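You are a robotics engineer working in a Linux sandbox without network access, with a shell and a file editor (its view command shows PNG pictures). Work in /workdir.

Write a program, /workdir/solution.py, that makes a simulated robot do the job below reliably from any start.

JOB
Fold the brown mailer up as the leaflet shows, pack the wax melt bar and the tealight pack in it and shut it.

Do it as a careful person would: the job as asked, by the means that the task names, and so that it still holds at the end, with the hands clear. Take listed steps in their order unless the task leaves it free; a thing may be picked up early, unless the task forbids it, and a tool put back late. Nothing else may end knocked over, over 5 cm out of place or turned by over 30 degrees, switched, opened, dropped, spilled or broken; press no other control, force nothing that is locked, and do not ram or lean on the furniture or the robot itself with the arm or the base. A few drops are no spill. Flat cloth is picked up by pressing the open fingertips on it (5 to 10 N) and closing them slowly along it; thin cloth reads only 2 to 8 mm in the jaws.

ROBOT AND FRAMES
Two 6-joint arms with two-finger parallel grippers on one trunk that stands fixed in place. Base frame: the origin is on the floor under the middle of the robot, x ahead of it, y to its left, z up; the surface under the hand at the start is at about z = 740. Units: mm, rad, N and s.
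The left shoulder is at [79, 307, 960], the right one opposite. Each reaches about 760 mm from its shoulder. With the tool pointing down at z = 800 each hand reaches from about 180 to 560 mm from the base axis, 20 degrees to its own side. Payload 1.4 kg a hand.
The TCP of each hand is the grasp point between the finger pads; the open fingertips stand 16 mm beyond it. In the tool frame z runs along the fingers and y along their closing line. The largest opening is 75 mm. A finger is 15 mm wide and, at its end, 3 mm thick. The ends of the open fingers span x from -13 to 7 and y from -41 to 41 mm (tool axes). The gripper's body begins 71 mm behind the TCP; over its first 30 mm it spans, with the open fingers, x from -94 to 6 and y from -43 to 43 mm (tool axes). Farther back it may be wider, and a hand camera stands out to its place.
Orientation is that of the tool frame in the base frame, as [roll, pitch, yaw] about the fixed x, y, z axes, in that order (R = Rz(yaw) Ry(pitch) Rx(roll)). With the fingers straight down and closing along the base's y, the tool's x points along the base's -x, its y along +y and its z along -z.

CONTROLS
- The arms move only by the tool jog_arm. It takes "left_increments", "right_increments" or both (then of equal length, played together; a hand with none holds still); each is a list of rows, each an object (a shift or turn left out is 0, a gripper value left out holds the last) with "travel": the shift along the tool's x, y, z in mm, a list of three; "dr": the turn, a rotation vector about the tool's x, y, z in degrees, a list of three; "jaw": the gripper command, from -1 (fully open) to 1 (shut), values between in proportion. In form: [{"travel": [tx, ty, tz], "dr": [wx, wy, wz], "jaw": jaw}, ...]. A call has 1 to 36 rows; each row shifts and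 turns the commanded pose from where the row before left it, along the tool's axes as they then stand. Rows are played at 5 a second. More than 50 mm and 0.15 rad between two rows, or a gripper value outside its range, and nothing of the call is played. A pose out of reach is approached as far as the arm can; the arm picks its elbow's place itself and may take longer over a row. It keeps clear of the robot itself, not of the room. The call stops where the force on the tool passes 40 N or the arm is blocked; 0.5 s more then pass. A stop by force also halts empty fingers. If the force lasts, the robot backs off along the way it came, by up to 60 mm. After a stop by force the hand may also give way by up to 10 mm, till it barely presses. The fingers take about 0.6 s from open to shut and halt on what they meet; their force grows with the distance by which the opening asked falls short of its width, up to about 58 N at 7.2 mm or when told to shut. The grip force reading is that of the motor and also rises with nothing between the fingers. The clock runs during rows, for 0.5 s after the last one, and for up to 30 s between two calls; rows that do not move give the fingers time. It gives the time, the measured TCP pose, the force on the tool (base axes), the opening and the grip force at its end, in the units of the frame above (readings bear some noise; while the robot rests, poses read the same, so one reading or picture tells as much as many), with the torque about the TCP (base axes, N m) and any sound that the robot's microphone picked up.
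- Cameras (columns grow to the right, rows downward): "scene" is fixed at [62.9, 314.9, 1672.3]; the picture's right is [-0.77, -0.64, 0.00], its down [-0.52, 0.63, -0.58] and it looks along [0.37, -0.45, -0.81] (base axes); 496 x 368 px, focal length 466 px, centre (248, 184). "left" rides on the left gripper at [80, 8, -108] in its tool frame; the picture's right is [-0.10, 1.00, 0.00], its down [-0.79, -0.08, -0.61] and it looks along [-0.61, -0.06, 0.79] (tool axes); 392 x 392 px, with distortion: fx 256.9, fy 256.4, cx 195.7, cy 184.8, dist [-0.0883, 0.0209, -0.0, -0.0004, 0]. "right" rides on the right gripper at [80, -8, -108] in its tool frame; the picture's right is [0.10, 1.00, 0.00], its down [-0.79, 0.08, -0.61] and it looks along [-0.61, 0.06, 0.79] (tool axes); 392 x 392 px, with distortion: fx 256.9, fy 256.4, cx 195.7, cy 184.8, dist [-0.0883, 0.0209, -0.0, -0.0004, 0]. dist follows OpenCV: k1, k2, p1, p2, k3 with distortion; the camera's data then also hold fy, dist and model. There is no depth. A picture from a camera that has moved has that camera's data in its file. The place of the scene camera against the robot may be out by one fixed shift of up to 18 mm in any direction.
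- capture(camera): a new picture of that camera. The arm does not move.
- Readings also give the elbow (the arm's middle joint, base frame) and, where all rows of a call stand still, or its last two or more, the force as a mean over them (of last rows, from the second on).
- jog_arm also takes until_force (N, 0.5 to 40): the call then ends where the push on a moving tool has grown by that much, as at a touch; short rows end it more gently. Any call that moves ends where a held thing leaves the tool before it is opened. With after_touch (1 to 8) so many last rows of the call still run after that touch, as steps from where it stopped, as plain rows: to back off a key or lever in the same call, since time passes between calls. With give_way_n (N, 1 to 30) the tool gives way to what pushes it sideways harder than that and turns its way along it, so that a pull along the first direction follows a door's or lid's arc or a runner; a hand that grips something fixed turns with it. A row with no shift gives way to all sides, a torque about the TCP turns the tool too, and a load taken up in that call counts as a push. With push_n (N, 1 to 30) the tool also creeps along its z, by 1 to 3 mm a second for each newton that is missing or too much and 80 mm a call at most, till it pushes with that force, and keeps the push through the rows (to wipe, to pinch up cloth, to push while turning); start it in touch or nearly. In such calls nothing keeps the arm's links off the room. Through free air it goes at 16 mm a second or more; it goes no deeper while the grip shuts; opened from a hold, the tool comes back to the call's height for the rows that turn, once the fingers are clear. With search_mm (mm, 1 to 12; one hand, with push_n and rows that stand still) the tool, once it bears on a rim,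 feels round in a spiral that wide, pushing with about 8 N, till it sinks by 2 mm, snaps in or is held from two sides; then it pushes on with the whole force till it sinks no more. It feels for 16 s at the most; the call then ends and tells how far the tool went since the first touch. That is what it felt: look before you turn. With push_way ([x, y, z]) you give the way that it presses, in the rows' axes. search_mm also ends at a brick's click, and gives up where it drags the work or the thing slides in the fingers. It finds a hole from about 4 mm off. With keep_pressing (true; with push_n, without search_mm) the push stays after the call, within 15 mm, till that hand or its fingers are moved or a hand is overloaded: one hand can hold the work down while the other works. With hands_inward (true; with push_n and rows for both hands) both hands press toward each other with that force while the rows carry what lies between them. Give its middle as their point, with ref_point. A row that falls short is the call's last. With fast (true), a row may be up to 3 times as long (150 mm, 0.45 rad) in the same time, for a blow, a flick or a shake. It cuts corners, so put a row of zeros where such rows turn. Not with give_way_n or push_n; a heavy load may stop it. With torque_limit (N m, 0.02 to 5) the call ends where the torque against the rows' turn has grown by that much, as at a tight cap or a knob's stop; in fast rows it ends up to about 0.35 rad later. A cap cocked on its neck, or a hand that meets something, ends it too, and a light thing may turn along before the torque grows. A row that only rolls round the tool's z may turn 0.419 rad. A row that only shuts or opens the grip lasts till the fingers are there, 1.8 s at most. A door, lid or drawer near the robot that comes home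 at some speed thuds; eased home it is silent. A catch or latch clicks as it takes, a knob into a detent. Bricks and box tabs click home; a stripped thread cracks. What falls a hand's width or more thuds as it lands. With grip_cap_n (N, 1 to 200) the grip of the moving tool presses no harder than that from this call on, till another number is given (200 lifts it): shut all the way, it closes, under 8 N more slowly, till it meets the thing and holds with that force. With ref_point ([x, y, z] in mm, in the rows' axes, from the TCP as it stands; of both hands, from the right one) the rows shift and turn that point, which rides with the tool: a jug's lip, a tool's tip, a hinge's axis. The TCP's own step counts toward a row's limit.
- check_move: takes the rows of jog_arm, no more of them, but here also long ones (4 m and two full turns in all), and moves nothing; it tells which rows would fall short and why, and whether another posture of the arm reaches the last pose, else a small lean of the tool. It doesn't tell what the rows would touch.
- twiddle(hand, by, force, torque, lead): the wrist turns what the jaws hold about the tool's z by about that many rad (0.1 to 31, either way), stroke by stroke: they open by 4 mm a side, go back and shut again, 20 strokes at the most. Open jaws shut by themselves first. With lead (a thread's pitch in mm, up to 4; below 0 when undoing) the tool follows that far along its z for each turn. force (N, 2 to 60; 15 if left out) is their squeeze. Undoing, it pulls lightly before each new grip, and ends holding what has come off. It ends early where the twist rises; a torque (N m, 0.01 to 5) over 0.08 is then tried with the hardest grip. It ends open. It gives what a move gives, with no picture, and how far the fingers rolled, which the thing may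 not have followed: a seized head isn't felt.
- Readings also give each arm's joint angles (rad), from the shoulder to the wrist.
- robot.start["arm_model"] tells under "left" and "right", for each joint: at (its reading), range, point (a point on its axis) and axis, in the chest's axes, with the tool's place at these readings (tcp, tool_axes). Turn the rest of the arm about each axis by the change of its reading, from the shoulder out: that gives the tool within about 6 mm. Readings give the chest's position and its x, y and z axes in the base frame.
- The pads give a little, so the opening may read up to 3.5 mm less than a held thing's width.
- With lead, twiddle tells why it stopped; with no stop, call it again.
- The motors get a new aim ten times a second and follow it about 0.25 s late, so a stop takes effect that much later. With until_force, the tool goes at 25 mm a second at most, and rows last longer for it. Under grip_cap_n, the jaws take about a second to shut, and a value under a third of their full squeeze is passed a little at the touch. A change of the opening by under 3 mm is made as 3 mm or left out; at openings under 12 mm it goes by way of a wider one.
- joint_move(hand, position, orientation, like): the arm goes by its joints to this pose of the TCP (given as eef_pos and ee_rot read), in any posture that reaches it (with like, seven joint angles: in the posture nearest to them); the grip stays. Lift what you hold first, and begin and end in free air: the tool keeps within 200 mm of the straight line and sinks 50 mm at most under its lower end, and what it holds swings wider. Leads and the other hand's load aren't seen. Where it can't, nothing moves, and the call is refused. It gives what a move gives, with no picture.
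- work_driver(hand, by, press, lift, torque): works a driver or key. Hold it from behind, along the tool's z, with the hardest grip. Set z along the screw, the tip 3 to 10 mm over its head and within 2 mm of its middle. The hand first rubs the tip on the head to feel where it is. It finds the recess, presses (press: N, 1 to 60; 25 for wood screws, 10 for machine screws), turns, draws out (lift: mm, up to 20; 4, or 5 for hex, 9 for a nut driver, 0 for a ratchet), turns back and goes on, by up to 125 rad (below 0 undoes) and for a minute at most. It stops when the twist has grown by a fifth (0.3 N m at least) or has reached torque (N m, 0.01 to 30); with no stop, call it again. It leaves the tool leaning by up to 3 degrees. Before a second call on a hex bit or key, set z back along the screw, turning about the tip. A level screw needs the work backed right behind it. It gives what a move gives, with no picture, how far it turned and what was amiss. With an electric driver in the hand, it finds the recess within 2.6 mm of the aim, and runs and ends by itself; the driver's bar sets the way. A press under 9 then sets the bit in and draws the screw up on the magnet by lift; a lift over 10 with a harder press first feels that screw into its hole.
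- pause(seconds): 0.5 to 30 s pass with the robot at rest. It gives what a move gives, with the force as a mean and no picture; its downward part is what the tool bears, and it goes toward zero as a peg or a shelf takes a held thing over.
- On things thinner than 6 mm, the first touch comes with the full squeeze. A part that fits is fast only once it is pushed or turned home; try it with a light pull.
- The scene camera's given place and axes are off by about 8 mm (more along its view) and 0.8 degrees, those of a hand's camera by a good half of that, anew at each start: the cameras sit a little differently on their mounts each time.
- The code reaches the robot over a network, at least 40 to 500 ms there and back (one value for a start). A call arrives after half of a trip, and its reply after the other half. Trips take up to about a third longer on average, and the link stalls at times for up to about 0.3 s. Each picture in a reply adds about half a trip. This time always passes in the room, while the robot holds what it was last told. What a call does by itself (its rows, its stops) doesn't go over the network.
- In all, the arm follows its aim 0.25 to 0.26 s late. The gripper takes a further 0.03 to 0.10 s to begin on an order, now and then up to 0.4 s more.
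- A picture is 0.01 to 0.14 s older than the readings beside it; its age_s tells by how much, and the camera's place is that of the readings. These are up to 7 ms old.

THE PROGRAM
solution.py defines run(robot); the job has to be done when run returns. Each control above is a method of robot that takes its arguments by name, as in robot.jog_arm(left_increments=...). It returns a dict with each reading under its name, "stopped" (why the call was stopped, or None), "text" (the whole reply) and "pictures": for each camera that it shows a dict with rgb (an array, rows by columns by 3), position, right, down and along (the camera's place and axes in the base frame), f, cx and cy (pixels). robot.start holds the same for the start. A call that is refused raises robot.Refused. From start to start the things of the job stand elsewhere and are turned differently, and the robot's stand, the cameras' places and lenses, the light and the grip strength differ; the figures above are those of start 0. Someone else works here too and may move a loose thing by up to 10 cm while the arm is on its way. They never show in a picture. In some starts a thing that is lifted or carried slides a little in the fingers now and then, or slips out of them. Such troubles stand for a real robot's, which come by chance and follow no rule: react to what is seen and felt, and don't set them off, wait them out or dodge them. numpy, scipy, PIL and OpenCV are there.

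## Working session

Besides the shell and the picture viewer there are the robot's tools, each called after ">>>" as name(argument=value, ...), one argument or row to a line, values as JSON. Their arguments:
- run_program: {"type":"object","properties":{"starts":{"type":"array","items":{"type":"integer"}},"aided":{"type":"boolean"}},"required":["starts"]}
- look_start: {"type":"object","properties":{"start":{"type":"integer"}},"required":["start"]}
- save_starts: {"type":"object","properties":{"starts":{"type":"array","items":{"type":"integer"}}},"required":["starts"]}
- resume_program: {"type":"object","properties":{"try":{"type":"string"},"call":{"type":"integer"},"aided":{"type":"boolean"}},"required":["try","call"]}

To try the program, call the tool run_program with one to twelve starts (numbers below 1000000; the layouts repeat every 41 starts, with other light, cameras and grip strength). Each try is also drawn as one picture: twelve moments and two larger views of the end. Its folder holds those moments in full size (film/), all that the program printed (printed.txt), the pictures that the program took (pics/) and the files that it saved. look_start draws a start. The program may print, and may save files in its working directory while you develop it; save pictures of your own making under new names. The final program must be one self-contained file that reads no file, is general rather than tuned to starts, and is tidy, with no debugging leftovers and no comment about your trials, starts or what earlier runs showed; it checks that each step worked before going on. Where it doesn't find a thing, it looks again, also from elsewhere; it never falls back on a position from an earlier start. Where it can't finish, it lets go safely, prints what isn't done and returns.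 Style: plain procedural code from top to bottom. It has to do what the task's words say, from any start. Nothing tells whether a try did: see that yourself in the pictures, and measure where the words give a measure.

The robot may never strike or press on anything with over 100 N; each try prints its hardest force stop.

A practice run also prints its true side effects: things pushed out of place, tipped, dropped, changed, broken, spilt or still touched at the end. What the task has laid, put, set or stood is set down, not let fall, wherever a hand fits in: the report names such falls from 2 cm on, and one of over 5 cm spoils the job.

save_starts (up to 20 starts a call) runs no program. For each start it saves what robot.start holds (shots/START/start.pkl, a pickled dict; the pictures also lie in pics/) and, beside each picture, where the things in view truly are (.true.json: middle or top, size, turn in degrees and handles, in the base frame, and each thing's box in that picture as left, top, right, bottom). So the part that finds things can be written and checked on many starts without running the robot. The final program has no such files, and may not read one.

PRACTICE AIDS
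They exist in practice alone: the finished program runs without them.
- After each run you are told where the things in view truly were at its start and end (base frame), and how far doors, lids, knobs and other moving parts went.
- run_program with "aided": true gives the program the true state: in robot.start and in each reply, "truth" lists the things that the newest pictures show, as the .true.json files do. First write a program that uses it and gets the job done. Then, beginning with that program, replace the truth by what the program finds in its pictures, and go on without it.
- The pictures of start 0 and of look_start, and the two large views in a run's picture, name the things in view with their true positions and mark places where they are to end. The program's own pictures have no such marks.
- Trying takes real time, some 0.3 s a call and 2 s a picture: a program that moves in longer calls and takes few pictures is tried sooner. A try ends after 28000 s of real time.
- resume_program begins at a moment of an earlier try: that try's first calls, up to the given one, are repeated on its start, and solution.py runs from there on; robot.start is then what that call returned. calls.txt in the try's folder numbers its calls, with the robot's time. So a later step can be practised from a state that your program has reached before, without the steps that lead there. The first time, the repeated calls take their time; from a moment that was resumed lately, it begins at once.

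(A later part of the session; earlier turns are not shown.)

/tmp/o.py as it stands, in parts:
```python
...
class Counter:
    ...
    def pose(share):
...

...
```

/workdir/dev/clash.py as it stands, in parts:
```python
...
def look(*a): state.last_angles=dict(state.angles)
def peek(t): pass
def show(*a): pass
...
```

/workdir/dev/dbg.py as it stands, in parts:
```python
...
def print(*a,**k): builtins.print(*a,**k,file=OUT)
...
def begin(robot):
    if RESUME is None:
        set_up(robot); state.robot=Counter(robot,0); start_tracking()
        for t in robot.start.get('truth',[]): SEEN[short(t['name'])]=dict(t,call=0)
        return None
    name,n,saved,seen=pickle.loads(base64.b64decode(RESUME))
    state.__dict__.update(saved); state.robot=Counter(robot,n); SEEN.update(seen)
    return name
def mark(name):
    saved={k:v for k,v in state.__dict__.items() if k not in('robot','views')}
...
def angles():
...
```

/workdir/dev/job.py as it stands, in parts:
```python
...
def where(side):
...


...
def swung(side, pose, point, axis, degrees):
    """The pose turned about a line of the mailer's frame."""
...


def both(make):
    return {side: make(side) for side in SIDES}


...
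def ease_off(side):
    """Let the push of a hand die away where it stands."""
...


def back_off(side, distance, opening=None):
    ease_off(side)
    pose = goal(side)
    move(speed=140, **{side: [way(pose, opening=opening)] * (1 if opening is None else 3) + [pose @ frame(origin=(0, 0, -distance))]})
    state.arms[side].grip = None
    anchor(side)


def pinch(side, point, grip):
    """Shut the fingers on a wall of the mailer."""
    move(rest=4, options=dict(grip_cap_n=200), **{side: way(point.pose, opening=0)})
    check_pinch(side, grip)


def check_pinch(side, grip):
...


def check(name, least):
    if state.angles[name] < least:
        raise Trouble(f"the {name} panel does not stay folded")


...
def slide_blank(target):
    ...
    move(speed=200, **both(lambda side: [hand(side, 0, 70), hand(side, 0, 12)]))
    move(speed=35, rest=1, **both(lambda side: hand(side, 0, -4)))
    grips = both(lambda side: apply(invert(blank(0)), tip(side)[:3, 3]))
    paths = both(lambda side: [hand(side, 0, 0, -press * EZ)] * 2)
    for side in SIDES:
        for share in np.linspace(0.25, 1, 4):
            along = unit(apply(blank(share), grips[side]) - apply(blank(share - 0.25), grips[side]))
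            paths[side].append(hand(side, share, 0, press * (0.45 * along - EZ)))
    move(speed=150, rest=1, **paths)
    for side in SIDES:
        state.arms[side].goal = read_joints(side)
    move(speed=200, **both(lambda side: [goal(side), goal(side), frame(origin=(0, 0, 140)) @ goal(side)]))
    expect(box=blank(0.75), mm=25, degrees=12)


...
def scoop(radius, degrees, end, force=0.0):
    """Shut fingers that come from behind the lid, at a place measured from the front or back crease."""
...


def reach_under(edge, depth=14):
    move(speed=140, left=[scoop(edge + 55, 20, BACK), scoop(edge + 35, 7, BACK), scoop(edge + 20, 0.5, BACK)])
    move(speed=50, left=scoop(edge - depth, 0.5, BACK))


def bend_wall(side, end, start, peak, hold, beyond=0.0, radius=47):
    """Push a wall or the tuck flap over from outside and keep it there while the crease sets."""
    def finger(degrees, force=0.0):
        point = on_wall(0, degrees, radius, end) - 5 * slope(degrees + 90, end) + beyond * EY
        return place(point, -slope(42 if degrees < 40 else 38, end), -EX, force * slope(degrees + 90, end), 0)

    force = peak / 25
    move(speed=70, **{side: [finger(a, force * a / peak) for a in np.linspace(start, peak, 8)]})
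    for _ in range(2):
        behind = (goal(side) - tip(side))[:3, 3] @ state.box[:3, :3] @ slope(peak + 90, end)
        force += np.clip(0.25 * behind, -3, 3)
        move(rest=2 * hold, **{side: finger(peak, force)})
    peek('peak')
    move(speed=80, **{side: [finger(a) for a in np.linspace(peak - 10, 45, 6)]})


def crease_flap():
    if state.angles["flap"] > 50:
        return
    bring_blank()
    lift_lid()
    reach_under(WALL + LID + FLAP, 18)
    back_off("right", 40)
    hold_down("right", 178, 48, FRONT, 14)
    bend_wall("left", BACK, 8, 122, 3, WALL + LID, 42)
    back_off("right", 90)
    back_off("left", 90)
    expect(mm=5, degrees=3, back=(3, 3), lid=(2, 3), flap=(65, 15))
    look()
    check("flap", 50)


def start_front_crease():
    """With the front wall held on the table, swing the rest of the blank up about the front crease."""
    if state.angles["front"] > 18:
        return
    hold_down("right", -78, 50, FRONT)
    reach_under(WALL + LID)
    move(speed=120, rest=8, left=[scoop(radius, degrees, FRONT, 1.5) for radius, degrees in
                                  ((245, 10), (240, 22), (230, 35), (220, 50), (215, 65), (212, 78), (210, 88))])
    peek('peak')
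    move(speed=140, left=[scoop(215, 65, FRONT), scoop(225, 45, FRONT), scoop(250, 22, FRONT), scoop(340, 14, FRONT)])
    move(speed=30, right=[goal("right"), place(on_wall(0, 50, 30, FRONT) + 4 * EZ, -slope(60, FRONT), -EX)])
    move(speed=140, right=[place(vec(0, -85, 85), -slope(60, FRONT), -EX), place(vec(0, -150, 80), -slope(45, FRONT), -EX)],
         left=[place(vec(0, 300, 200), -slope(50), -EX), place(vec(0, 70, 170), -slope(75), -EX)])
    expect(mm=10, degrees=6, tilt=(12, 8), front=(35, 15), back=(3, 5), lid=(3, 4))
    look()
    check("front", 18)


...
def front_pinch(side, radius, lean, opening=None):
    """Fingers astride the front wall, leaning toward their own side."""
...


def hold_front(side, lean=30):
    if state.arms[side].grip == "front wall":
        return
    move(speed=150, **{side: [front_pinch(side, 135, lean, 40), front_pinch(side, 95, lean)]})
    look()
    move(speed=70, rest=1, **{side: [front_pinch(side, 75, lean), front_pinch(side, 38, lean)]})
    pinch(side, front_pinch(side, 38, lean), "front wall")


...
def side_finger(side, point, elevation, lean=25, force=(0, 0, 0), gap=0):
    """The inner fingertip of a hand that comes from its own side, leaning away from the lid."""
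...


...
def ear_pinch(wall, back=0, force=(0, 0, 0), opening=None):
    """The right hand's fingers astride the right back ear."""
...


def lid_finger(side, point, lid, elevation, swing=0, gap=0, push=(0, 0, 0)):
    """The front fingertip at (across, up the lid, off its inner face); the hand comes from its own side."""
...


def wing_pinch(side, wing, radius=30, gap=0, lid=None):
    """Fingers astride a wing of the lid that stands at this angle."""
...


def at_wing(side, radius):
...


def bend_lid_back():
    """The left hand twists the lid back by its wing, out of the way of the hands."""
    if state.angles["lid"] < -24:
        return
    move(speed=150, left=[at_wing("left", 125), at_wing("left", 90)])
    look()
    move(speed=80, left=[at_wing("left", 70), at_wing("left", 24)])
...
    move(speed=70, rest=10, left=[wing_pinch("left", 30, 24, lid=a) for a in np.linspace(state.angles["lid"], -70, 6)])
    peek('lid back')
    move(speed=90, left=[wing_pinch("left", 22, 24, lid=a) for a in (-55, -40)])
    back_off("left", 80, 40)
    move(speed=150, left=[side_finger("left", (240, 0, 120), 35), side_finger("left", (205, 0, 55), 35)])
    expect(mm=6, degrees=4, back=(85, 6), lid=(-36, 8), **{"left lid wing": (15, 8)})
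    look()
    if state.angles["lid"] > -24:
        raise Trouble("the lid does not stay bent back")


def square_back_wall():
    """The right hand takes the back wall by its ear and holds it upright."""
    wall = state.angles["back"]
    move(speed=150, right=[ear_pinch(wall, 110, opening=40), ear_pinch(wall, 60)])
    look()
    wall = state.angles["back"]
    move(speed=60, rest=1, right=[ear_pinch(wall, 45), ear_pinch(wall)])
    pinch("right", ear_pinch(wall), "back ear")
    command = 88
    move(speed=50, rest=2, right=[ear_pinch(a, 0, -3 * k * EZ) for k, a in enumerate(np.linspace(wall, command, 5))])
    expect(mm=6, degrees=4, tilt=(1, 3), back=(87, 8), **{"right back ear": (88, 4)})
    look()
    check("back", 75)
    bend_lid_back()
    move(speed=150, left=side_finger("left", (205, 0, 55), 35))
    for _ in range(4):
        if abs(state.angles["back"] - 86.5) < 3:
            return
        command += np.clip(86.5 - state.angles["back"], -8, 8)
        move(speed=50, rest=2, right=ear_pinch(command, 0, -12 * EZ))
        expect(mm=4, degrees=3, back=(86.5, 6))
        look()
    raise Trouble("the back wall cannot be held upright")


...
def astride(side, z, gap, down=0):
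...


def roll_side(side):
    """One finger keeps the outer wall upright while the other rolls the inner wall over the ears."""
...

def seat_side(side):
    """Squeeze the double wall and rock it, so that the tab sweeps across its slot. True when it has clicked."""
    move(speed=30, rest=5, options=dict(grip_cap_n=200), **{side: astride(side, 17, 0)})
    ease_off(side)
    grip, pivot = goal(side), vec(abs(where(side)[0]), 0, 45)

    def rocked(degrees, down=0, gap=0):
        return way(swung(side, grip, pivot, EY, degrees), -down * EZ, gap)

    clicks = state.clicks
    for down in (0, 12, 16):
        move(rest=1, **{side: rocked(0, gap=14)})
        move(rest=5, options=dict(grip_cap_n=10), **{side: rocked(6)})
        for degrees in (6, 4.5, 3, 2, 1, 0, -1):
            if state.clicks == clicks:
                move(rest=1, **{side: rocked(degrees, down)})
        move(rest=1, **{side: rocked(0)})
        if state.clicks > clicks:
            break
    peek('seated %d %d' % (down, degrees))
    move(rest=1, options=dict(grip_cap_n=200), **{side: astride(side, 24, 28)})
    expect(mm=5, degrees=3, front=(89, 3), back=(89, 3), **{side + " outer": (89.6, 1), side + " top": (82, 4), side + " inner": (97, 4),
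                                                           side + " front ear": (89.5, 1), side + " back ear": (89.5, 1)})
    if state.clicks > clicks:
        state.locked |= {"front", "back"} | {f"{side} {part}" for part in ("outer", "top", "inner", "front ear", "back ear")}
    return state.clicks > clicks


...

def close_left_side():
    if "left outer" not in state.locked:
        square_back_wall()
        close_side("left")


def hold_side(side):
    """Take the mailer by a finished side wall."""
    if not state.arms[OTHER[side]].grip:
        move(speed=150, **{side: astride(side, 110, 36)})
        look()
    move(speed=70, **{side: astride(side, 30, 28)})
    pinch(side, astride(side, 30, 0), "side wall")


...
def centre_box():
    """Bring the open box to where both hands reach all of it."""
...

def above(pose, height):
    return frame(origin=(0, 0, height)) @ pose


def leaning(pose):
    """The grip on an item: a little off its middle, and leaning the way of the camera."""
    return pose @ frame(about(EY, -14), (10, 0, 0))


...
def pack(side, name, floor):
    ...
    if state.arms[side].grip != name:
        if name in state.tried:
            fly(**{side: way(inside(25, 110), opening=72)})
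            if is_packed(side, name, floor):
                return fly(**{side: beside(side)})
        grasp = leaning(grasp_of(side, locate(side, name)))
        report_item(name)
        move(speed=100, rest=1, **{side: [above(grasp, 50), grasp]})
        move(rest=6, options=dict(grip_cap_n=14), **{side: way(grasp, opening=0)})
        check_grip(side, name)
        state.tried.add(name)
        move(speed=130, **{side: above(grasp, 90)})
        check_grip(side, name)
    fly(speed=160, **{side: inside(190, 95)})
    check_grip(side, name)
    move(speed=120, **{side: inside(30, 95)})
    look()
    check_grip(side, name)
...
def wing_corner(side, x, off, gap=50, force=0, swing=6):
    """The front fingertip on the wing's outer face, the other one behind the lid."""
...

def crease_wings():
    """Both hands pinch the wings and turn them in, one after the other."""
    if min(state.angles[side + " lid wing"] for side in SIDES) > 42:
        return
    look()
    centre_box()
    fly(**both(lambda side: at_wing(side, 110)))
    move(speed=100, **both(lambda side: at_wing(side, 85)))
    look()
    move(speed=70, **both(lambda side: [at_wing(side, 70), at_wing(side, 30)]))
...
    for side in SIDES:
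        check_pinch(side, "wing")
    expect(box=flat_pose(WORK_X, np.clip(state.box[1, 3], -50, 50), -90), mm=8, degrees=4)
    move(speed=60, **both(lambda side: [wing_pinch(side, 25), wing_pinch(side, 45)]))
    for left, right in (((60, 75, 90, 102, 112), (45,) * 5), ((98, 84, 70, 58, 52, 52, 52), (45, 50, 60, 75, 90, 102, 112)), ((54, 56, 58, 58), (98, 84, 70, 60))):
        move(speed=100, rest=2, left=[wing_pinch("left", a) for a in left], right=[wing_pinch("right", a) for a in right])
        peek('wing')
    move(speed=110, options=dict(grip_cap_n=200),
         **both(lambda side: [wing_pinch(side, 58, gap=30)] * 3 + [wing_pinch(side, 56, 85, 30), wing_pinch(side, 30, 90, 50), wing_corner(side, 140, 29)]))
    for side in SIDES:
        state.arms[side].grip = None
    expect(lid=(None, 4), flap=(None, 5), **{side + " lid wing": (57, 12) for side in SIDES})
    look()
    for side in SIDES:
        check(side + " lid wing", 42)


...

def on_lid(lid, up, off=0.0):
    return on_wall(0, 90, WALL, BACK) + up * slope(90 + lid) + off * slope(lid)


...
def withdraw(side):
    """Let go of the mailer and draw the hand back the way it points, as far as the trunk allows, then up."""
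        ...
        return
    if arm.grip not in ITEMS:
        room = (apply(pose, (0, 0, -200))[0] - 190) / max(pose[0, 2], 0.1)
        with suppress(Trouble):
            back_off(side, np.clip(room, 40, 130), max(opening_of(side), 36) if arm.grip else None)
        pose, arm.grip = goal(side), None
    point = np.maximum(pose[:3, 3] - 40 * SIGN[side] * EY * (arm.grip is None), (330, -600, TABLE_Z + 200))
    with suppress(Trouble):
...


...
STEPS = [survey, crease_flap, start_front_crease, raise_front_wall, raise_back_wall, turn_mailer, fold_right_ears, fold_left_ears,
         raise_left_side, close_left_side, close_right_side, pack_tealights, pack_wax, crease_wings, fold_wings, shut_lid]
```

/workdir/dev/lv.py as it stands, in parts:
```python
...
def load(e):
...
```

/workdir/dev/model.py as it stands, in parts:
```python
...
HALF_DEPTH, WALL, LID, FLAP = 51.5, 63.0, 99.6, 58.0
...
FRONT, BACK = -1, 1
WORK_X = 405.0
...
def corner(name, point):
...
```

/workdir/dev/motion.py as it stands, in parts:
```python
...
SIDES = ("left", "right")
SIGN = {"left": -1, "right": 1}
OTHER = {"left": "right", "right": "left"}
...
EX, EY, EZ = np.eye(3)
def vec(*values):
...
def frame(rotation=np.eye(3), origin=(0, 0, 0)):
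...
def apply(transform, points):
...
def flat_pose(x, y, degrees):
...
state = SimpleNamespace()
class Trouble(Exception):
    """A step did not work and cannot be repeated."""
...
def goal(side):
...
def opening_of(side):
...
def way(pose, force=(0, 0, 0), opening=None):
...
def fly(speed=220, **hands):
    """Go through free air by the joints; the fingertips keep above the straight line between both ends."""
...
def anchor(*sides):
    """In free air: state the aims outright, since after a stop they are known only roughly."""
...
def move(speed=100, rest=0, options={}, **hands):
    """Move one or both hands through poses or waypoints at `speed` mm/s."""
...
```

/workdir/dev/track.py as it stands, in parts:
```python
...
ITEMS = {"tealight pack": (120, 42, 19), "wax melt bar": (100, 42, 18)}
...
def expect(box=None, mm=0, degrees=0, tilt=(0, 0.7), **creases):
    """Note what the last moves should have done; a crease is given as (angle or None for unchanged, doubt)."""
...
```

```bash
cd /workdir; cat > dev/mk.py <<'P'
import sys,pickle,glob,numpy as np
np.set_printoptions(precision=2,suppress=True,linewidth=200)
m=pickle.load(open(glob.glob('/workdir/runs/%s*/marks.pkl'%sys.argv[1])[0],'rb'))
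for k in sys.argv[2:]:
    n,c,s,seen=pickle.loads(m[k]); r=s['reply']; print(k,c,r['stopped'] and r['stopped'][:60])
    for a in('left','right'): print(' ',a,*[r[a+x] for x in('_eef_pos','_force','_joint angles','_opening','_elbow')],'err',np.degrees(s['arms'][a].error[:6]).round(1),s['arms'][a].error[6:].round(0))
P
python3 dev/mk.py 092_start35 re1_start_front_crease trouble;  python3 dev/mk.py 092_start27 re1_crease_flap; python3 dev/mk.py 089_start35 start_front_crease; python3 - <<'P'
import cv2,glob
f=sorted(glob.glob('/workdir/runs/092_start35/film/*'))
im=cv2.imread('/workdir/runs/092_start35/film.png'); print(im.shape)
cv2.imwrite('/workdir/v/m.png',cv2.imread(f[-1]))
P
```

```text
re1_start_front_crease 69 stopped in row 4 (left hand): the force on the tool passed i
  left [384.0, 147.6, 756.2] [-0.9, -0.8, 0.5] [0.056, 0.787, 0.0, 2.026, 0.152, 0.717, 0.311] 9.9 [266.9, 288.1, 1146.0] err [ 0.2 -1.   1.3 -1.9  0.4  0.2] [-4.  2.  1.]
  right [418.9, -163.0, 758.5] [0.4, -0.7, 2.0] [0.077, 0.922, 0.0, 1.595, 0.674, 0.871, 0.052] 0.0 [290.0, -282.1, 1120.1] err [ 0.3 -0.2  0.5 -1.7 -0.3 -4.8] [-5. -1. -1.]
trouble 111 stopped in row 4 (left hand): the force on the tool passed i
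  left [383.6, 136.9, 754.8] [-2.1, -0.6, 0.3] [0.091, 0.791, 0.0, 2.018, 0.136, 0.721, 0.297] 0.0 [266.9, 281.1, 1146.0] err [ 0.  -0.6  0.9 -1.9  0.4  0.7] [-5.  3.  4.]
  right [417.7, -161.7, 758.5] [1.0, -2.2, 2.1] [0.079, 0.925, 0.0, 1.593, 0.677, 0.86, 0.04] 0.0 [289.8, -282.2, 1119.0] err [ 0.2 -0.  -0.  -1.5 -0.4 -4.2] [-6. -0.  0.]
re1_crease_flap 13 stopped in row 10 (right hand): the force on the tool passed
  left [502.1, 203.5, 759.6] [6.4, -0.9, 0.5] [0.077, 0.922, 0.0, 1.419, 0.611, 1.218, 0.122] 0.0 [290.1, 281.9, 1118.9] err [-0.2 -0.6 -0.  -1.4  2.2  1. ] [ 1. -4. -2.]
  right [393.3, -170.4, 760.8] [-5.4, -0.2, 2.3] [0.195, 0.641, 0.0, 1.957, 0.377, 1.251, 0.243] 0.0 [234.2, -265.1, 1172.1] err [-0.4  0.4  0.2  0.1  1.8  0.4] [3. 3. 0.]
start_front_crease 72 None
  left [387.9, 253.8, 840.2] [-0.2, -0.8, -3.1] [-0.237, 0.73, 0.0, 1.707, 0.988, 0.67, -0.316] 0.0 [249.9, 345.9, 1157.0] err [ 0.  -0.8  1.1 -2.1  0.5  0.1] [-6.  2.  2.]
  right [396.6, 36.6, 817.9] [6.9, 4.0, -3.1] [0.532, 0.796, 0.0, 1.578, 0.398, 0.955, 0.707] 0.0 [239.9, -194.0, 1144.9] err [ 0.3  0.3  0.3 -1.6 -0.2 -4.8] [-5. -0.  2.]
(1000, 1280, 3)
```

View /workdir/v/m.png

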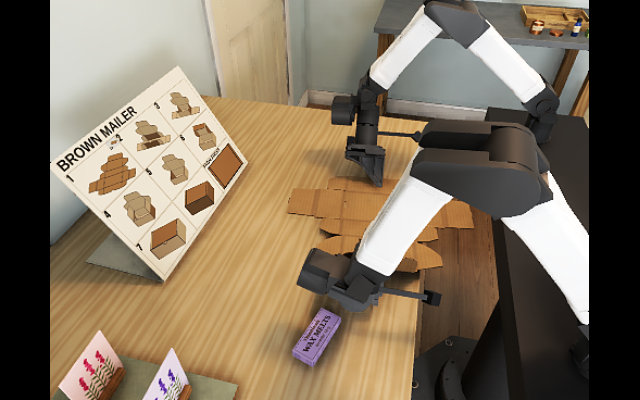

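```bash
cd /workdir/dev; cat > ed.py <<'P'
class Edit:
    def __init__(e,f): e.f=f; e.s=open('/workdir/dev/'+f).read()
    def rep(e,a,b):
        assert e.s.count(a)>=1,a
        e.s=e.s.replace(a,b)
    def between(e,a,b,new):
        i=e.s.index(a); j=e.s.index(b,i) if b else len(e.s)
        e.s=e.s[:i]+new+e.s[j:]
    def save(e): open('/workdir/dev/'+e.f,'w').write(e.s)
P
python3 - <<'P'
from ed import Edit
e=Edit('job.py')
e.between('def pinch(side','def check(name','''def shut(cap, **hands):
    """Shut the fingers with at most this force, and wait till they have met what lies between them."""
    for _ in range(5):
        before = both(opening_of)
        move(rest=4, options=dict(grip_cap_n=cap), **{side: way(pose, opening=0) for side, pose in hands.items()})
        if all(opening_of(side) < 3 or before[side] - opening_of(side) < 1 for side in hands):
            return


def pinch(grip, cap=200, **hands):
    """Shut the fingers on a wall of the mailer."""
    shut(cap, **{side: point.pose for side, point in hands.items()})
    for side in hands:
        state.arms[side].grip = grip
        if not 1.0 < opening_of(side) < 12:
            print('  opening', opening_of(side))
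            raise Trouble(f"the {side} hand missed the {grip}")


''')
e.rep('pinch(side, front_pinch(side, 38, lean), "front wall")','pinch("front wall", **{side: front_pinch(side, 38, lean)})')
e.rep('pinch("left", wing_pinch("left", 16, 24), "wing")','pinch("wing", left=wing_pinch("left", 16, 24))')
e.rep('pinch("right", ear_pinch(wall), "back ear")','pinch("back ear", right=ear_pinch(wall))')
e.rep('pinch(side, astride(side, 30, 0), "side wall")','pinch("side wall", **{side: astride(side, 30, 0)})')
e.rep('''    move(rest=6, options=dict(grip_cap_n=12), **both(lambda side: wing_pinch(side, 16)))
    for side in SIDES:
        check_pinch(side, "wing")
''','''    pinch("wing", 12, **both(lambda side: wing_pinch(side, 16)))
''')
e.rep('        move(rest=6, options=dict(grip_cap_n=14), **{side: way(grasp, opening=0)})\n','        shut(14, **{side: grasp})\n')
e.rep('''    move(speed=150, rest=1, **paths)
''','''    with suppress(Trouble):
        move(speed=150, rest=1, **paths)
''')
e.rep('''frame(origin=(0, 0, 140)) @ goal(side)]))
''','''above(goal(side), 140)]))
    anchor(*SIDES)
''')
e.between('def above(pose','def leaning','')
e.rep('def both(make):','''def above(pose, height):
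    return frame(origin=(0, 0, height)) @ pose


def both(make):''')
e.between('def reach_under','def bend_wall','''def reach_under(panel, edge, depth=14):
    """Slip the left fingertips between the table and the raised edge of the lid or its flap."""
    low = np.degrees(np.clip(0.35 * corner(panel, (0, HALF_DEPTH + edge))[2] - 1, 2, 7) / edge)
    move(speed=140, left=[scoop(edge + 55, 20, BACK), scoop(edge + 35, 7, BACK), scoop(edge + 20, low, BACK)])
    move(speed=50, left=scoop(edge - depth, low, BACK))


''')
e.rep('reach_under(WALL + LID + FLAP, 18)','reach_under("flap", WALL + LID + FLAP, 18)')
e.rep('reach_under(WALL + LID)','reach_under("lid", WALL + LID)')
e.rep('bend_wall("left", BACK, 8, 122','bend_wall("left", BACK, 14, 122')
e.rep('''abs(state.angles["back"] - 86.5) < 3:''','''abs(state.angles["back"] - 87.5) < 3.5:''')
e.rep('''np.clip(86.5 - state.angles["back"], -8, 8)''','''np.clip(0.8 * (87.5 - state.angles["back"]), -8, 8)''')
e.rep('back=(86.5, 6)','back=(87.5, 5)')
e.between('def seat_side','def close_left_side','''def seat_side(side, clicks):
    """Squeeze the double wall and rock it, so that the tab sweeps across its slot. Gives the x of the wall's middle."""
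    move(speed=30, rest=5, options=dict(grip_cap_n=200), **{side: astride(side, 17, 0)})
    ease_off(side)
    grip, pivot = goal(side), vec(abs(where(side)[0]), 0, 45)

    def rocked(degrees, down=0, gap=0):
        return way(swung(side, grip, pivot, EY, degrees), -down * EZ, gap)

    for down in (0, 13, 16):
        if state.clicks == clicks:
            move(rest=1, **{side: rocked(0, gap=14)})
            move(rest=5, options=dict(grip_cap_n=10), **{side: rocked(6)})
            move(speed=4, rest=2, **{side: [rocked(6, down), rocked(-1, down)]})
            move(rest=1, **{side: rocked(0)})
            peek('rocked %d' % down)
    move(rest=1, options=dict(grip_cap_n=200), **{side: astride(side, 24, 28)})
    return pivot[0]


def press_side(side, middle, clicks):
    """Press on the inner edge of the double wall's top, so that the tab goes all the way into its slot."""
    def finger(x, z, down=0):
        return side_finger(side, (x, -4, z), 90, 25, -down * EZ)

    move(speed=100, **{side: astride(side, 85, 28)})
    for x in middle - vec(2.5, 5.5, 0):
        if state.clicks == clicks:
            move(speed=60, rest=2, **{side: [finger(x, 85), finger(x, 74)]})
            move(speed=20, rest=4, **{side: [finger(x, 64), finger(x, 62, 9), finger(x, 60, 18)]})
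            show(side, 'pressed')
            move(speed=80, **{side: [finger(x, 64), finger(x, 85)]})
    move(speed=60, **{side: astride(side, 85, 28)})


def close_side(side):
    clicks = state.clicks
    roll_side(side)
    middle = seat_side(side, clicks)
    if state.clicks == clicks:
        press_side(side, middle, clicks)
    parts = {"outer": (89.6, 1), "top": (81, 4), "inner": (99, 4), "front ear": (89.5, 1), "back ear": (89.5, 1)}
    parts = {f"{side} {part}": angle for part, angle in parts.items()}
    expect(mm=5, degrees=3, front=(88, 3), back=(88, 3), **parts)
    if state.clicks == clicks:
        raise Trouble(f"the {side} side wall does not click home")
    state.locked |= {"front", "back", *parts}


''')
e.between('    if arm.grip not in ITEMS:\n        room','    point = np.max','''    if arm.grip not in ITEMS:
        room = (apply(pose, (0, 0, -200))[0] - 190) / max(pose[0, 2], 0.1)
        with suppress(Trouble):
            back_off(side, np.clip(room, 40, 130), np.clip(opening_of(side) + 14, 36, 75) if opening_of(side) > 1 else None)
        pose, arm.grip = goal(side), None
''')
e.rep('''    move(speed=140, **{side: [way(pose, opening=opening)] * (1 if opening is None else 3) + [pose @ frame(origin=(0, 0, -distance))]})
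''','''    move(speed=140, options=dict(grip_cap_n=200),
         **{side: [way(pose, opening=opening)] * (1 if opening is None else 3) + [pose @ frame(origin=(0, 0, -distance))]})
''')
e.save()
P
grep -n "state.clicks +=" motion.py; grep -h -i "click" ../runs/092_start12/dev.txt ../runs/0[5-6]*/printed.txt | sort | uniq -c | cut -c1-100 | sort -rn | head -3; python3 clash.py 0 close_left | tail -3; ./X 092_start12 crease_wings
```

```text
283:        state.clicks += "click" in state.reply["text"]
      6 SOUND heard: click
      1 in g10.5 F12 z24 f-1 x=80.92 t=74.1 | 6 g10.9 F15 z22 f-11 x=80.48 t=73.9 | SOUND heard: cli
      1 in g10.1 F13 z22 f3 x=81.44 t=75.2 | 6 g10.3 F14 z20 f-8 x=81.53 t=75.7 | 4.5 g9.9 F12 z20 f
   [554, 540, 504]  l:finger-l front ear 0@1/8
   [554, 540, 505, 49]  l:finger-l front ear 1@1/3
   [554, 540, 518]  l:finger-l front ear 8@1/3
resume 092_start12 call 314
```

>>> resume_program(
  try="092_start12",
  call=314,
  aided=true,
)

```text
start 12: the program ran to its end; ended at 832 s after 99 calls; force stops 0; side effects: order box left side is still touched; order box lid is still touched; picture: runs/093_start12/film.png
truly, at the start (base frame, mm): brown mailer middle [361.0, -154.0, 741.0], turned -60.0 degrees; wax melt bar middle [349.0, 264.0, 749.0], turned -127.0 degrees; brown mailer inside top [364.0, -152.0, 743.0], turned -60.0 degrees; tealight pack middle [375.0, -413.0, 749.0], turned -87.0 degrees; brown mailer left inner wall middle [268.0, 10.0, 741.0], turned to -0.0 degrees (shut 90.0, open 0.0); brown mailer left wall top middle [285.0, -19.0, 741.0], turned to -0.0 degrees (shut 90.0, open 0.0); brown mailer left outer wall middle [302.0, -50.0, 741.0], turned to -0.0 degrees (shut 90.0, open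 0.0); brown mailer left back ear middle [379.0, -20.0, 741.0], turned to 0.0 degrees (shut 90.0, open 0.0); brown mailer left front ear middle [237.0, -101.0, 741.0], turned to -0.0 degrees (shut 90.0, open 0.0); brown mailer right front ear middle [343.0, -288.0, 741.0], turned to -0.0 degrees (shut 90.0, open 0.0); brown mailer front wall middle [289.0, -195.0, 741.0], turned to 0.0 degrees (shut 90.0, open 0.0); brown mailer left lid wing middle [454.0, 14.0, 741.0], turned to 0.0 degrees (shut 90.0, open 0.0); brown mailer right outer wall middle [420.0, -259.0, 741.0], turned to -0.0 degrees (shut 90.0, open 0.0); brown mailer right wall top middle [437.0, -289.0, 741.0], turned to -0.0 degrees (shut 90.0, open 0.0); brown mailer right inner wall middle [454.0, -318.0, 741.0], turned to -0.0 degrees (shut 90.0, open 0.0); brown mailer back wall middle [433.0, -113.0, 741.0], turned to -0.0 degrees (shut 90.0, open 0.0)
truly, at the end (base frame, mm): brown mailer middle [263.0, -44.0, 741.0], turned -40.0 degrees; wax melt bar middle [248.0, -39.0, 771.0], turned 134.0 degrees; tealight pack middle [253.0, -40.0, 752.0], turned -47.0 degrees; brown mailer back wall middle [296.0, -6.0, 773.0], turned to 91.2 degrees (shut 90.0, open 0.0); brown mailer tuck flap middle [253.0, -55.0, 886.0], turned to 88.0 degrees (shut 90.0, open 0.0); brown mailer lid middle [283.0, -21.0, 851.0], turned to 21.7 degrees (shut 90.0, open 0.0); brown mailer left wall top middle [198.0, 11.0, 804.0], turned to 92.6 degrees (shut 90.0, open 0.0); brown mailer left lid wing middle [203.0, 25.0, 843.0], turned to 54.1 degrees (shut 90.0, open 0.0); brown mailer left inner wall middle [201.0, 9.0, 774.0], turned to 86.7 degrees (shut 90.0, open 0.0); brown mailer left outer wall middle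 [195.0, 13.0, 773.0], turned to 89.6 degrees (shut 90.0, open 0.0); brown mailer front wall middle [229.0, -84.0, 773.0], turned to 89.5 degrees (shut 90.0, open 0.0); brown mailer right back ear middle [346.0, -78.0, 771.0], turned to 89.5 degrees (shut 90.0, open 0.0); brown mailer right wall top middle [328.0, -99.0, 805.0], turned to 86.0 degrees (shut 90.0, open 0.0); brown mailer right lid wing middle [343.0, -93.0, 844.0], turned to 48.4 degrees (shut 90.0, open 0.0); brown mailer right inner wall middle [325.0, -97.0, 774.0], turned to 93.4 degrees (shut 90.0, open 0.0); brown mailer right outer wall middle [330.0, -102.0, 773.0], turned to 89.6 degrees (shut 90.0, open 0.0)
truly, parts that move: brown mailer left inner wall turns from 90 (shut) to 0 (open) degrees: -0 at the start, -0 to 110 on the way, 86.7 at the end; brown mailer left wall top turns from 90 (shut) to 0 (open) degrees: -0 at the start, -0 to 92.6 on the way, 92.6 at the end; brown mailer left outer wall turns from 90 (shut) to 0 (open) degrees: -0 at the start, -0 to 90.4 on the way, 89.6 at the end; brown mailer left back ear turns from 90 (shut) to 0 (open) degrees: 0 at the start, -0.7 to 137.9 on the way, 89.4 at the end; brown mailer left front ear turns from 90 (shut) to 0 (open) degrees: -0 at the start, -17.9 to 140.1 on the way, 89.5 at the end; brown mailer right front ear turns from 90 (shut) to 0 (open) degrees: -0 at the start, -17.9 to 149.5 on the way, 89.4 at the end; brown mailer front wall turns from 90 (shut) to 0 (open) degrees: 0 at the start, 0 to 143 on the way, 89.5 at the end; brown mailer left lid wing turns from 90 (shut) to 0 (open) degrees: 0 at the start, 0 to 112.7 on the way, 54.1 at the end
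fold_wings: the mailer is not to be seen as it should be
shut_lid: a move was stopped: right hand out of reach, approached as far as the 
shut_lid: a move was stopped: left hand out of reach, approached as far as the a
shut_lid: a move was stopped: left hand out of reach, approached as far as the a
```

```bash
cd /workdir; cut -c1-170 runs/093*/dev.txt
```

```text
crease_wings 623 c314
  L0 c316 q0.61 [406 8 y-89] back=89 flap=63 front=89 lbe=90 lfe=89 li=99 llw=13 lo=90 lt=80 lid=-36 rbe=90 rfe=90 ri=99 ro=90 rt=80
  L1 c320 q0.47 [406 8 y-89] 
    .wing [399 10 y-92 t1] llw=113 lid=-38 rlw=44
    .wing [404 19 y-94 t1] llw=56 rlw=108
    .wing [398 10 y-92 t1] llw=60 rlw=59
  L2 c330 q0.65 [398 10 y-92] lid=-36 rlw=56
fold_wings 653 c330
    .in [369 26 y-87] lid=-25
    .clamped [367 25 y-88] lid=-27
  L3 c337 q-0.15* [358 24 y-90] back=91 | d[18 -13 -10] | flap~52 llw~104 rlw~90
TROUBLE the mailer is not to be seen as it should be
IK left miss 0 lean 15 [-0.27, 0.89, 1.0, 1.5, 0.47, -1.32]
IK right miss 0 lean 12 [-0.22, 0.88, 1.04, 1.5, 0.44, -1.3]
  L4 c350 q0.45* [358 24 y-90]  | llw~94 rlw~101
fold_wings 697 c350
shut_lid 697 c350
  L5 c353 q0.51 [358 24 y-90]  | llw~69 rlw~96
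    .lid up [358 24 y-90] flap=93 llw=58 lid=12
    .tucked [327 26 y-92] flap=141 li=88 lt=91 lid=21 ri=93 rlw=53 rt=86
STOP right hand out of reach, approached as far as the arm can: row 1 (row 1: the arm would meet the robot's body; short by 21.0 mm and 0.035 rad)
STOP right hand out of reach, approached as far as the arm can: row 1 (row 1: the arm would meet the robot's body; short by 15.0 mm and 0.017 rad)
STOP right hand out of reach, approached as far as the arm can: row 1 (row 1: the arm would meet the robot's body; short by 15.0 mm and 0.017 rad)
STOP right hand out of reach, approached as far as the arm can: row 1 (row 1: the arm would meet the robot's body; short by 16.0 mm and 0.017 rad)
TROUBLE a move was stopped: right hand out of reach, approached as far as the arm can: row 1 (row 1: the arm would meet the robot's body; short by 16.0 mm and 0.017 rad)
  L6 c375 q0.29* [289 12 y-33] flap=82 lid=-4 | d[5 -2 -180] | lid~-28 flap~65 lt~83 li~98 llw~71 rt~80 rlw~96
shut_lid 741 c375
STOP left hand out of reach, approached as far as the arm can: row 12 (row 12: the arm would meet the other arm; short by 3.0 mm and 0.017 rad)
  L7 c382 q0.46* [289 12 y-33]  | d[4 -7 -0] | lid~-28 flap~66 li~98 llw~71 rlw~95
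STOP right hand out of reach, approached as far as the arm can: row 11 (row 11: the arm would meet the other arm; short by 4.0 mm and 0.052 rad)
STOP right hand out of reach, approached as far as the arm can: row 1 (row 1: the arm would meet the other arm; short by 6.0 mm and 0.087 rad)
STOP left hand out of reach, approached as far as the arm can: row 1 (row 1: the arm would meet the other arm; short by 3.0 mm and 0.0 rad)
STOP left hand out of reach, approached as far as the arm can: row 1 (row 1: the arm would meet the other arm; short by 6.0 mm and 0.0 rad)
TROUBLE a move was stopped: left hand out of reach, approached as far as the arm can: row 1 (row 1: the arm would meet the other arm; short by 6.0 mm and 0.0 rad)
STOP left hand out of reach, approached as far as the arm can: row 1 (row 1: the arm would meet the other arm; short by 6.0 mm and 0.035 rad)
STOP left hand out of reach, approached as far as the arm can: row 1 (row 1: the arm would meet the other arm; short by 6.0 mm and 0.017 rad)
STOP left hand out of reach, approached as far as the arm can: row 1 (row 1: the arm would meet the other arm; short by 4.0 mm and 0.017 rad)
IK left miss 0 lean 14 [0.54, 0.77, 0.6, 1.5, 0.89, -1.14]
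STOP left hand out of reach, approached as far as the arm can: row 1 (row 1: the arm would meet the other arm; short by 7.0 mm and 0.035 rad)
STOP left hand out of reach, approached as far as the arm can: row 5 (row 5: joint 4 at its end (1 is at the shoulder); short by 27.0 mm and 0.035 rad)
  L8 c402 q0.42* [289 12 y-33]  | flap~68 lt~83 li~98 llw~69 rt~80
shut_lid 804 c402
  L9 c405 q0.60 [289 12 y-33]  | lt~83 li~98 rt~80
    .lid up [289 12 y-33] flap=97 lid=16
    .tucked [274 -11 y-37] flap=146 llw=55 lid=22 rlw=50
STOP left hand out of reach, approached as far as the arm can: row 5 (row 5: the arm would meet the robot's body; short by 5.0 mm and 0.017 rad)
STOP left hand out of reach, approached as far as the arm can: row 1 (row 1: the arm would meet the robot's body; short by 24.0 mm and 0.087 rad)
STOP left hand out of reach, approached as far as the arm can: row 1 (row 1: the arm would meet the robot's body; short by 24.0 mm and 0.087 rad)
STOP left hand out of reach, approached as far as the arm can: row 1 (row 1: the arm would meet the robot's body; short by 25.0 mm and 0.087 rad)
TROUBLE a move was stopped: left hand out of reach, approached as far as the arm can: row 1 (row 1: the arm would meet the robot's body; short by 25.0 mm and 0.087 rad)
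```

```bash
cd /workdir/dev; python3 lv.py 093 1 2 3 4; grep -n -i "corner\|in \|clamp" ../runs/079_start35/printed.txt | cut -c1-210 | head -20; grep -n -A22 "^def wing_corner" ../runs/079_start35/solution.py | tail -24 | cut -c1-200
```

```text
(no output)
```

View /workdir/v/m.png

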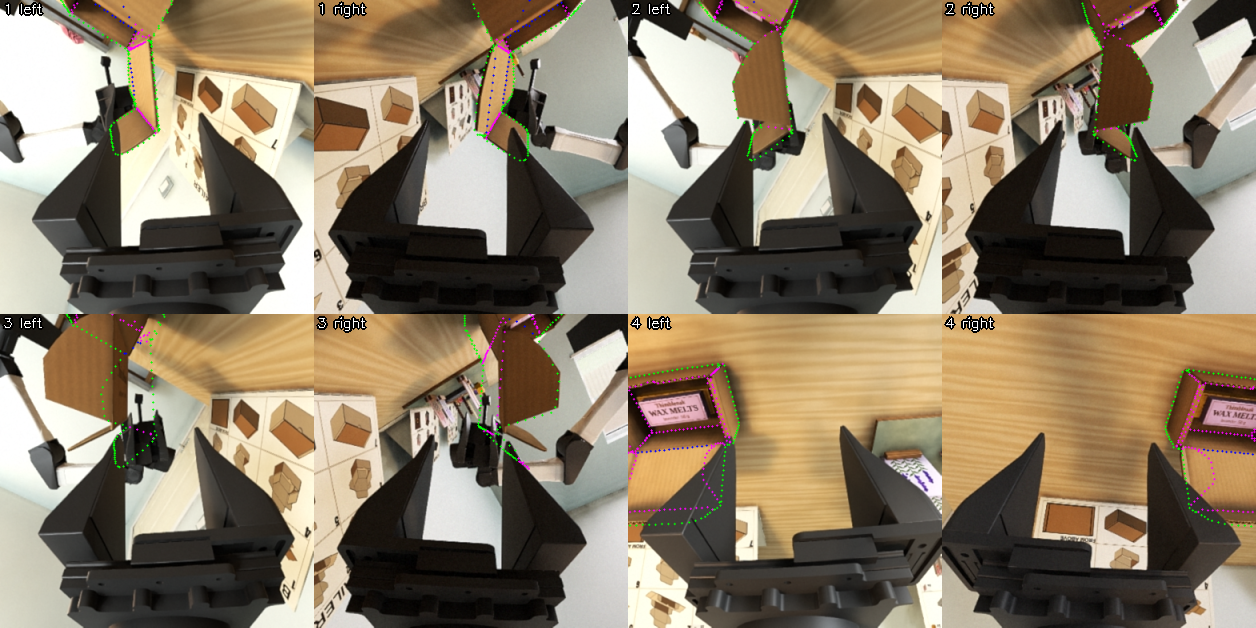

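```bash
cd /workdir/dev; python3 - <<'P'
from ed import Edit
e=Edit('job.py')
e.between('def crease_wings','def on_lid','''def turn_wings(left, right):
    move(speed=100, rest=2, left=[wing_pinch("left", a) for a in left], right=[wing_pinch("right", a) for a in right])
    peek('wing')


def clamp_wing(side):
    """Let the creased wing go, push it in from outside and clamp it flat on the lid, while the other hand holds against that."""
    def holder(force):
        return way(held, force * SIGN[side] * state.box[:3, 0])

    held, name = goal(OTHER[side]), side + " lid wing"
    move(speed=110, options=dict(grip_cap_n=200),
         **{side: [wing_pinch(side, 58, gap=30)] * 3 + [wing_pinch(side, 56, 85, 30), wing_pinch(side, 30, 90, 50), wing_corner(side, 140, 29)]})
    expect(mm=5, degrees=3, lid=(None, 4), **{name: (57, 6)})
    look()
    stages = ((125, 0), (100, 0), (86, 1), (76, 2), (67, 2.5))
    move(speed=50, **{side: [wing_corner(side, x, 30, force=force) for x, force in stages], OTHER[side]: [holder(force) for _, force in stages]})
    peek('in')
    move(speed=35, **{side: [wing_corner(side, 58, 29, 40, 2, 4), wing_corner(side, 56, 16, 20, 1, 2)], OTHER[side]: [holder(2), holder(0)]})
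    move(speed=30, rest=5, options=dict(grip_cap_n=20), **{side: wing_corner(side, 56, 1.5, 0, swing=0)})
    shut(20, **{side: goal(side)})
    peek('clamped %.1f' % opening_of(side))
    if not 3.2 < opening_of(side) < 14:
        raise Trouble(f"the {name} is not clamped on the lid")
    expect(mm=5, degrees=3, lid=(None, 4), **{name: (172, 4)})


def fold_wings():
    """Both hands pinch the wings and crease them; then each is pressed flat, so that it stays past upright."""
    look()
    centre_box()
    fly(**both(lambda side: at_wing(side, 110)))
    move(speed=100, **both(lambda side: at_wing(side, 85)))
    look()
    move(speed=70, **both(lambda side: [at_wing(side, 70), at_wing(side, 30)]))
    pinch("wing", 12, **both(lambda side: at_wing(side, 30)))
    expect(box=flat_pose(WORK_X, np.clip(state.box[1, 3], -50, 50), -90), mm=6, degrees=3)
    turn_wings((45,) * 6, (45, 60, 75, 90, 102, 112))
    turn_wings((45, 50, 60, 75, 90, 102, 112), (98, 84, 70, 58, 52, 52, 52))
    turn_wings((100,), (58,))
    expect(**{"left lid wing": (100, 5)})
    try:
        clamp_wing("right")
        move(speed=100, left=[wing_pinch("left", a) for a in (84, 70, 58)])
        clamp_wing("left")
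        move(rest=12, left=goal("left"))
    finally:
        expect(**{side + " lid wing": (98, 6) if state.angles[side + " lid wing"] > 150 else (55, 10) for side in SIDES})
    move(speed=70, options=dict(grip_cap_n=200), **both(lambda side: [wing_corner(side, 56, 30, 44), wing_corner(side, 66, 36), wing_corner(side, 140, 36)]))
    for side in SIDES:
        state.arms[side].grip = None
    expect(mm=8, degrees=4, lid=(None, 4), flap=(None, 6))
    look()
    move(speed=150, **both(lambda side: lid_finger(side, (170, 100, 50), state.angles["lid"], 30, 12)))


''')
e.rep('crease_wings, fold_wings','fold_wings')
e.save()
e=Edit('dbg.py')
e.rep("    return name\n","    return {'crease_wings':'fold_wings'}.get(name,name)\n")
e.save()
P
sed -i 's/state.reply\[side+._opening.\]=41 if s.__name__\[:4\]==.pack. else 2.2/state.reply[side+"_opening"]=41 if s.__name__[:4]=="pack" else 4/' clash.py; python3 clash.py 0 fold_w; ./X 092_start12 crease_wings
```

```text
fold_wings
   [733, 72, 65]  l:finger-l lid wing 2@1/5 r:finger-r lid wing 0@1/5
   [735, 699]  l:finger-l lid wing 0@1/21 r:finger-flap 5@19/21
   [736, 699]  l:finger-flap 5@20/22 r:finger-flap 9@1/22
   [737, 699]  l:finger-flap 9@1/5
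   [740, 714]  l:finger-l lid wing 0@1/10 r:finger-r lid wing 0@8/10
   [740, 716]  l:finger-l lid wing 0@1/4 r:finger-r lid wing 0@2/4
   [740, 717]  r:finger-lid 0@2/7
   [740, 718, 65]  r:finger-r lid wing 0@1/5
   [741]  l:finger-l lid wing 0@2/9
   [742, 709]  l:finger-l lid wing 13@2/16
   [742, 714]  l:finger-l lid wing 0@8/10 r:finger-lid 0@1/10
   [742, 716]  l:finger-l lid wing 0@2/4 r:finger-lid 0@1/4
   [742, 717]  l:finger-lid 0@2/7
   [742, 718, 65]  l:finger-l lid wing 0@1/5
   [743]  l:finger-lid 0@1/13
   [746]  l:finger-l lid wing 0@2/10 r:finger-r lid wing 0@2/10
resume 092_start12 call 314
```

>>> resume_program(
  try="092_start12",
  call=314,
  aided=true,
)

```text
start 12: the program ran to its end; ended at 807 s after 90 calls; force stops 0; side effects: none; picture: runs/094_start12/film.png
truly, at the start (base frame, mm): brown mailer middle [361.0, -154.0, 741.0], turned -60.0 degrees; wax melt bar middle [349.0, 264.0, 749.0], turned -127.0 degrees; brown mailer inside top [364.0, -152.0, 743.0], turned -60.0 degrees; tealight pack middle [375.0, -413.0, 749.0], turned -87.0 degrees; brown mailer left inner wall middle [268.0, 10.0, 741.0], turned to -0.0 degrees (shut 90.0, open 0.0); brown mailer left wall top middle [285.0, -19.0, 741.0], turned to -0.0 degrees (shut 90.0, open 0.0); brown mailer left outer wall middle [302.0, -50.0, 741.0], turned to -0.0 degrees (shut 90.0, open 0.0); brown mailer left back ear middle [379.0, -20.0, 741.0], turned to 0.0 degrees (shut 90.0, open 0.0); brown mailer left front ear middle [237.0, -101.0, 741.0], turned to -0.0 degrees (shut 90.0, open 0.0); brown mailer right front ear middle [343.0, -288.0, 741.0], turned to -0.0 degrees (shut 90.0, open 0.0); brown mailer front wall middle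 [289.0, -195.0, 741.0], turned to 0.0 degrees (shut 90.0, open 0.0); brown mailer left lid wing middle [454.0, 14.0, 741.0], turned to 0.0 degrees (shut 90.0, open 0.0); brown mailer right outer wall middle [420.0, -259.0, 741.0], turned to -0.0 degrees (shut 90.0, open 0.0); brown mailer right wall top middle [437.0, -289.0, 741.0], turned to -0.0 degrees (shut 90.0, open 0.0); brown mailer right inner wall middle [454.0, -318.0, 741.0], turned to -0.0 degrees (shut 90.0, open 0.0); brown mailer back wall middle [433.0, -113.0, 741.0], turned to -0.0 degrees (shut 90.0, open 0.0)
truly, at the end (base frame, mm): brown mailer middle [447.0, 2.0, 741.0], turned -98.0 degrees; wax melt bar middle [442.0, 4.0, 771.0], turned 81.0 degrees; brown mailer tuck flap middle [390.0, 10.0, 855.0], turned to 51.4 degrees (shut 90.0, open 0.0); brown mailer lid middle [457.0, 1.0, 833.0], turned to 53.3 degrees (shut 90.0, open 0.0); brown mailer left lid wing middle [453.0, 74.0, 815.0], turned to 101.4 degrees (shut 90.0, open 0.0); brown mailer right lid wing middle [434.0, -69.0, 815.0], turned to 103.2 degrees (shut 90.0, open 0.0); brown mailer left wall top middle [458.0, 86.0, 805.0], turned to 79.8 degrees (shut 90.0, open 0.0); brown mailer front wall middle [397.0, 9.0, 773.0], turned to 90.9 degrees (shut 90.0, open 0.0); brown mailer right wall top middle [436.0, -82.0, 805.0], turned to 79.9 degrees (shut 90.0, open 0.0); brown mailer left front ear middle [430.0, 90.0, 771.0], turned to 89.5 degrees (shut 90.0, open 0.0); brown mailer left inner wall middle [458.0, 83.0, 775.0], turned to 99.4 degrees (shut 90.0, open 0.0); brown mailer left outer wall middle [459.0, 90.0, 773.0], turned to 89.7 degrees (shut 90.0, open 0.0); brown mailer back wall middle [498.0, -5.0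, 773.0], turned to 91.2 degrees (shut 90.0, open 0.0); brown mailer right inner wall middle [436.0, -79.0, 775.0], turned to 99.3 degrees (shut 90.0, open 0.0); brown mailer right outer wall middle [435.0, -86.0, 773.0], turned to 89.7 degrees (shut 90.0, open 0.0); mailer leaflet middle [725.0, -107.0, 873.0], turned -92.0 degrees
truly, parts that move: brown mailer left inner wall turns from 90 (shut) to 0 (open) degrees: -0 at the start, -0 to 99.4 on the way, 99.4 at the end; brown mailer left wall top turns from 90 (shut) to 0 (open) degrees: -0 at the start, -0 to 79.9 on the way, 79.8 at the end; brown mailer left outer wall turns from 90 (shut) to 0 (open) degrees: -0 at the start, -0 to 89.7 on the way, 89.7 at the end; brown mailer left back ear turns from 90 (shut) to 0 (open) degrees: 0 at the start, 0 to 89.5 on the way, 89.5 at the end; brown mailer left front ear turns from 90 (shut) to 0 (open) degrees: -0 at the start, -0 to 89.5 on the way, 89.5 at the end; brown mailer right front ear turns from 90 (shut) to 0 (open) degrees: -0 at the start, -0 to 89.5 on the way, 89.5 at the end; brown mailer front wall turns from 90 (shut) to 0 (open) degrees: 0 at the start, 0 to 91.2 on the way, 90.9 at the end; brown mailer left lid wing turns from 90 (shut) to 0 (open) degrees: 0 at the start, 0 to 172 on the way, 101.4 at the end
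shut_lid: the lid panel does not stay folded
shut_lid: the lid panel does not stay folded
shut_lid: the lid panel does not stay folded
```

```bash
cd /workdir; cut -c1-150 runs/094*/dev.txt | head -50
```

```text
fold_wings 623 c314
  L0 c316 q0.62 [406 8 y-89] back=89 flap=63 front=89 lbe=90 lfe=89 li=99 llw=13 lo=90 lt=80 lid=-36 rbe=90 rfe=90 ri=99 ro=90 rt=80
  L1 c320 q0.45 [406 8 y-89] 
    .wing [406 8 y-89] llw=50 rlw=107
    .wing [406 8 y-89] llw=113 lid=-39 rlw=51
    .wing [406 8 y-89] llw=102 rlw=57
  L2 c328 q0.64 [400 6 y-91] 
    .in [406 1 y-90] llw=98 lid=-37 rlw=126
    .clamped 5.5 [404 5 y-92 t2] llw=102 rlw=172
  L3 c336 q0.49 [408 10 y-94 t3] llw=58 lid=-40
    .in [408 10 y-94 t3] llw=126
    .clamped 5.3 [408 10 y-94 t3] llw=172 lid=-42
  L4 c344 q0.48 [408 10 y-94 t3] llw=102 lid=-32 rlw=104 | llw~95 rlw~97
shut_lid 688 c345
  L5 c348 q0.59 [413 5 y-93] 
    .lid up [391 4 y-100] back=91 flap=65 lid=26
    .tucked [415 7 y-104] lid=70
    .pressed [414 8 y-104] flap=44 front=91 lid=86
  L6 c356 q0.56 [414 7 y-104] flap=52 lid=51
TROUBLE the lid panel does not stay folded
  L7 c369 q0.50* [414 7 y-104] 
shut_lid 731 c369
  L8 c372 q0.62 [414 7 y-104] 
    .lid up [414 7 y-104] 
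    .tucked [431 4 y-101] flap=64 lid=76
    .pressed [431 4 y-101] flap=43 lid=87
  L9 c380 q0.53 [431 4 y-101] flap=52 lid=53
TROUBLE the lid panel does not stay folded
  L10 c393 q0.43* [431 4 y-101] 
shut_lid 778 c393
  L11 c396 q0.59 [431 4 y-101] 
    .lid up [431 4 y-101] 
    .tucked [447 2 y-98] flap=64 lid=75
    .pressed [447 2 y-98] flap=41 lid=87
  L12 c404 q0.60 [447 2 y-98] flap=51 lid=53
TROUBLE the lid panel does not stay folded
```

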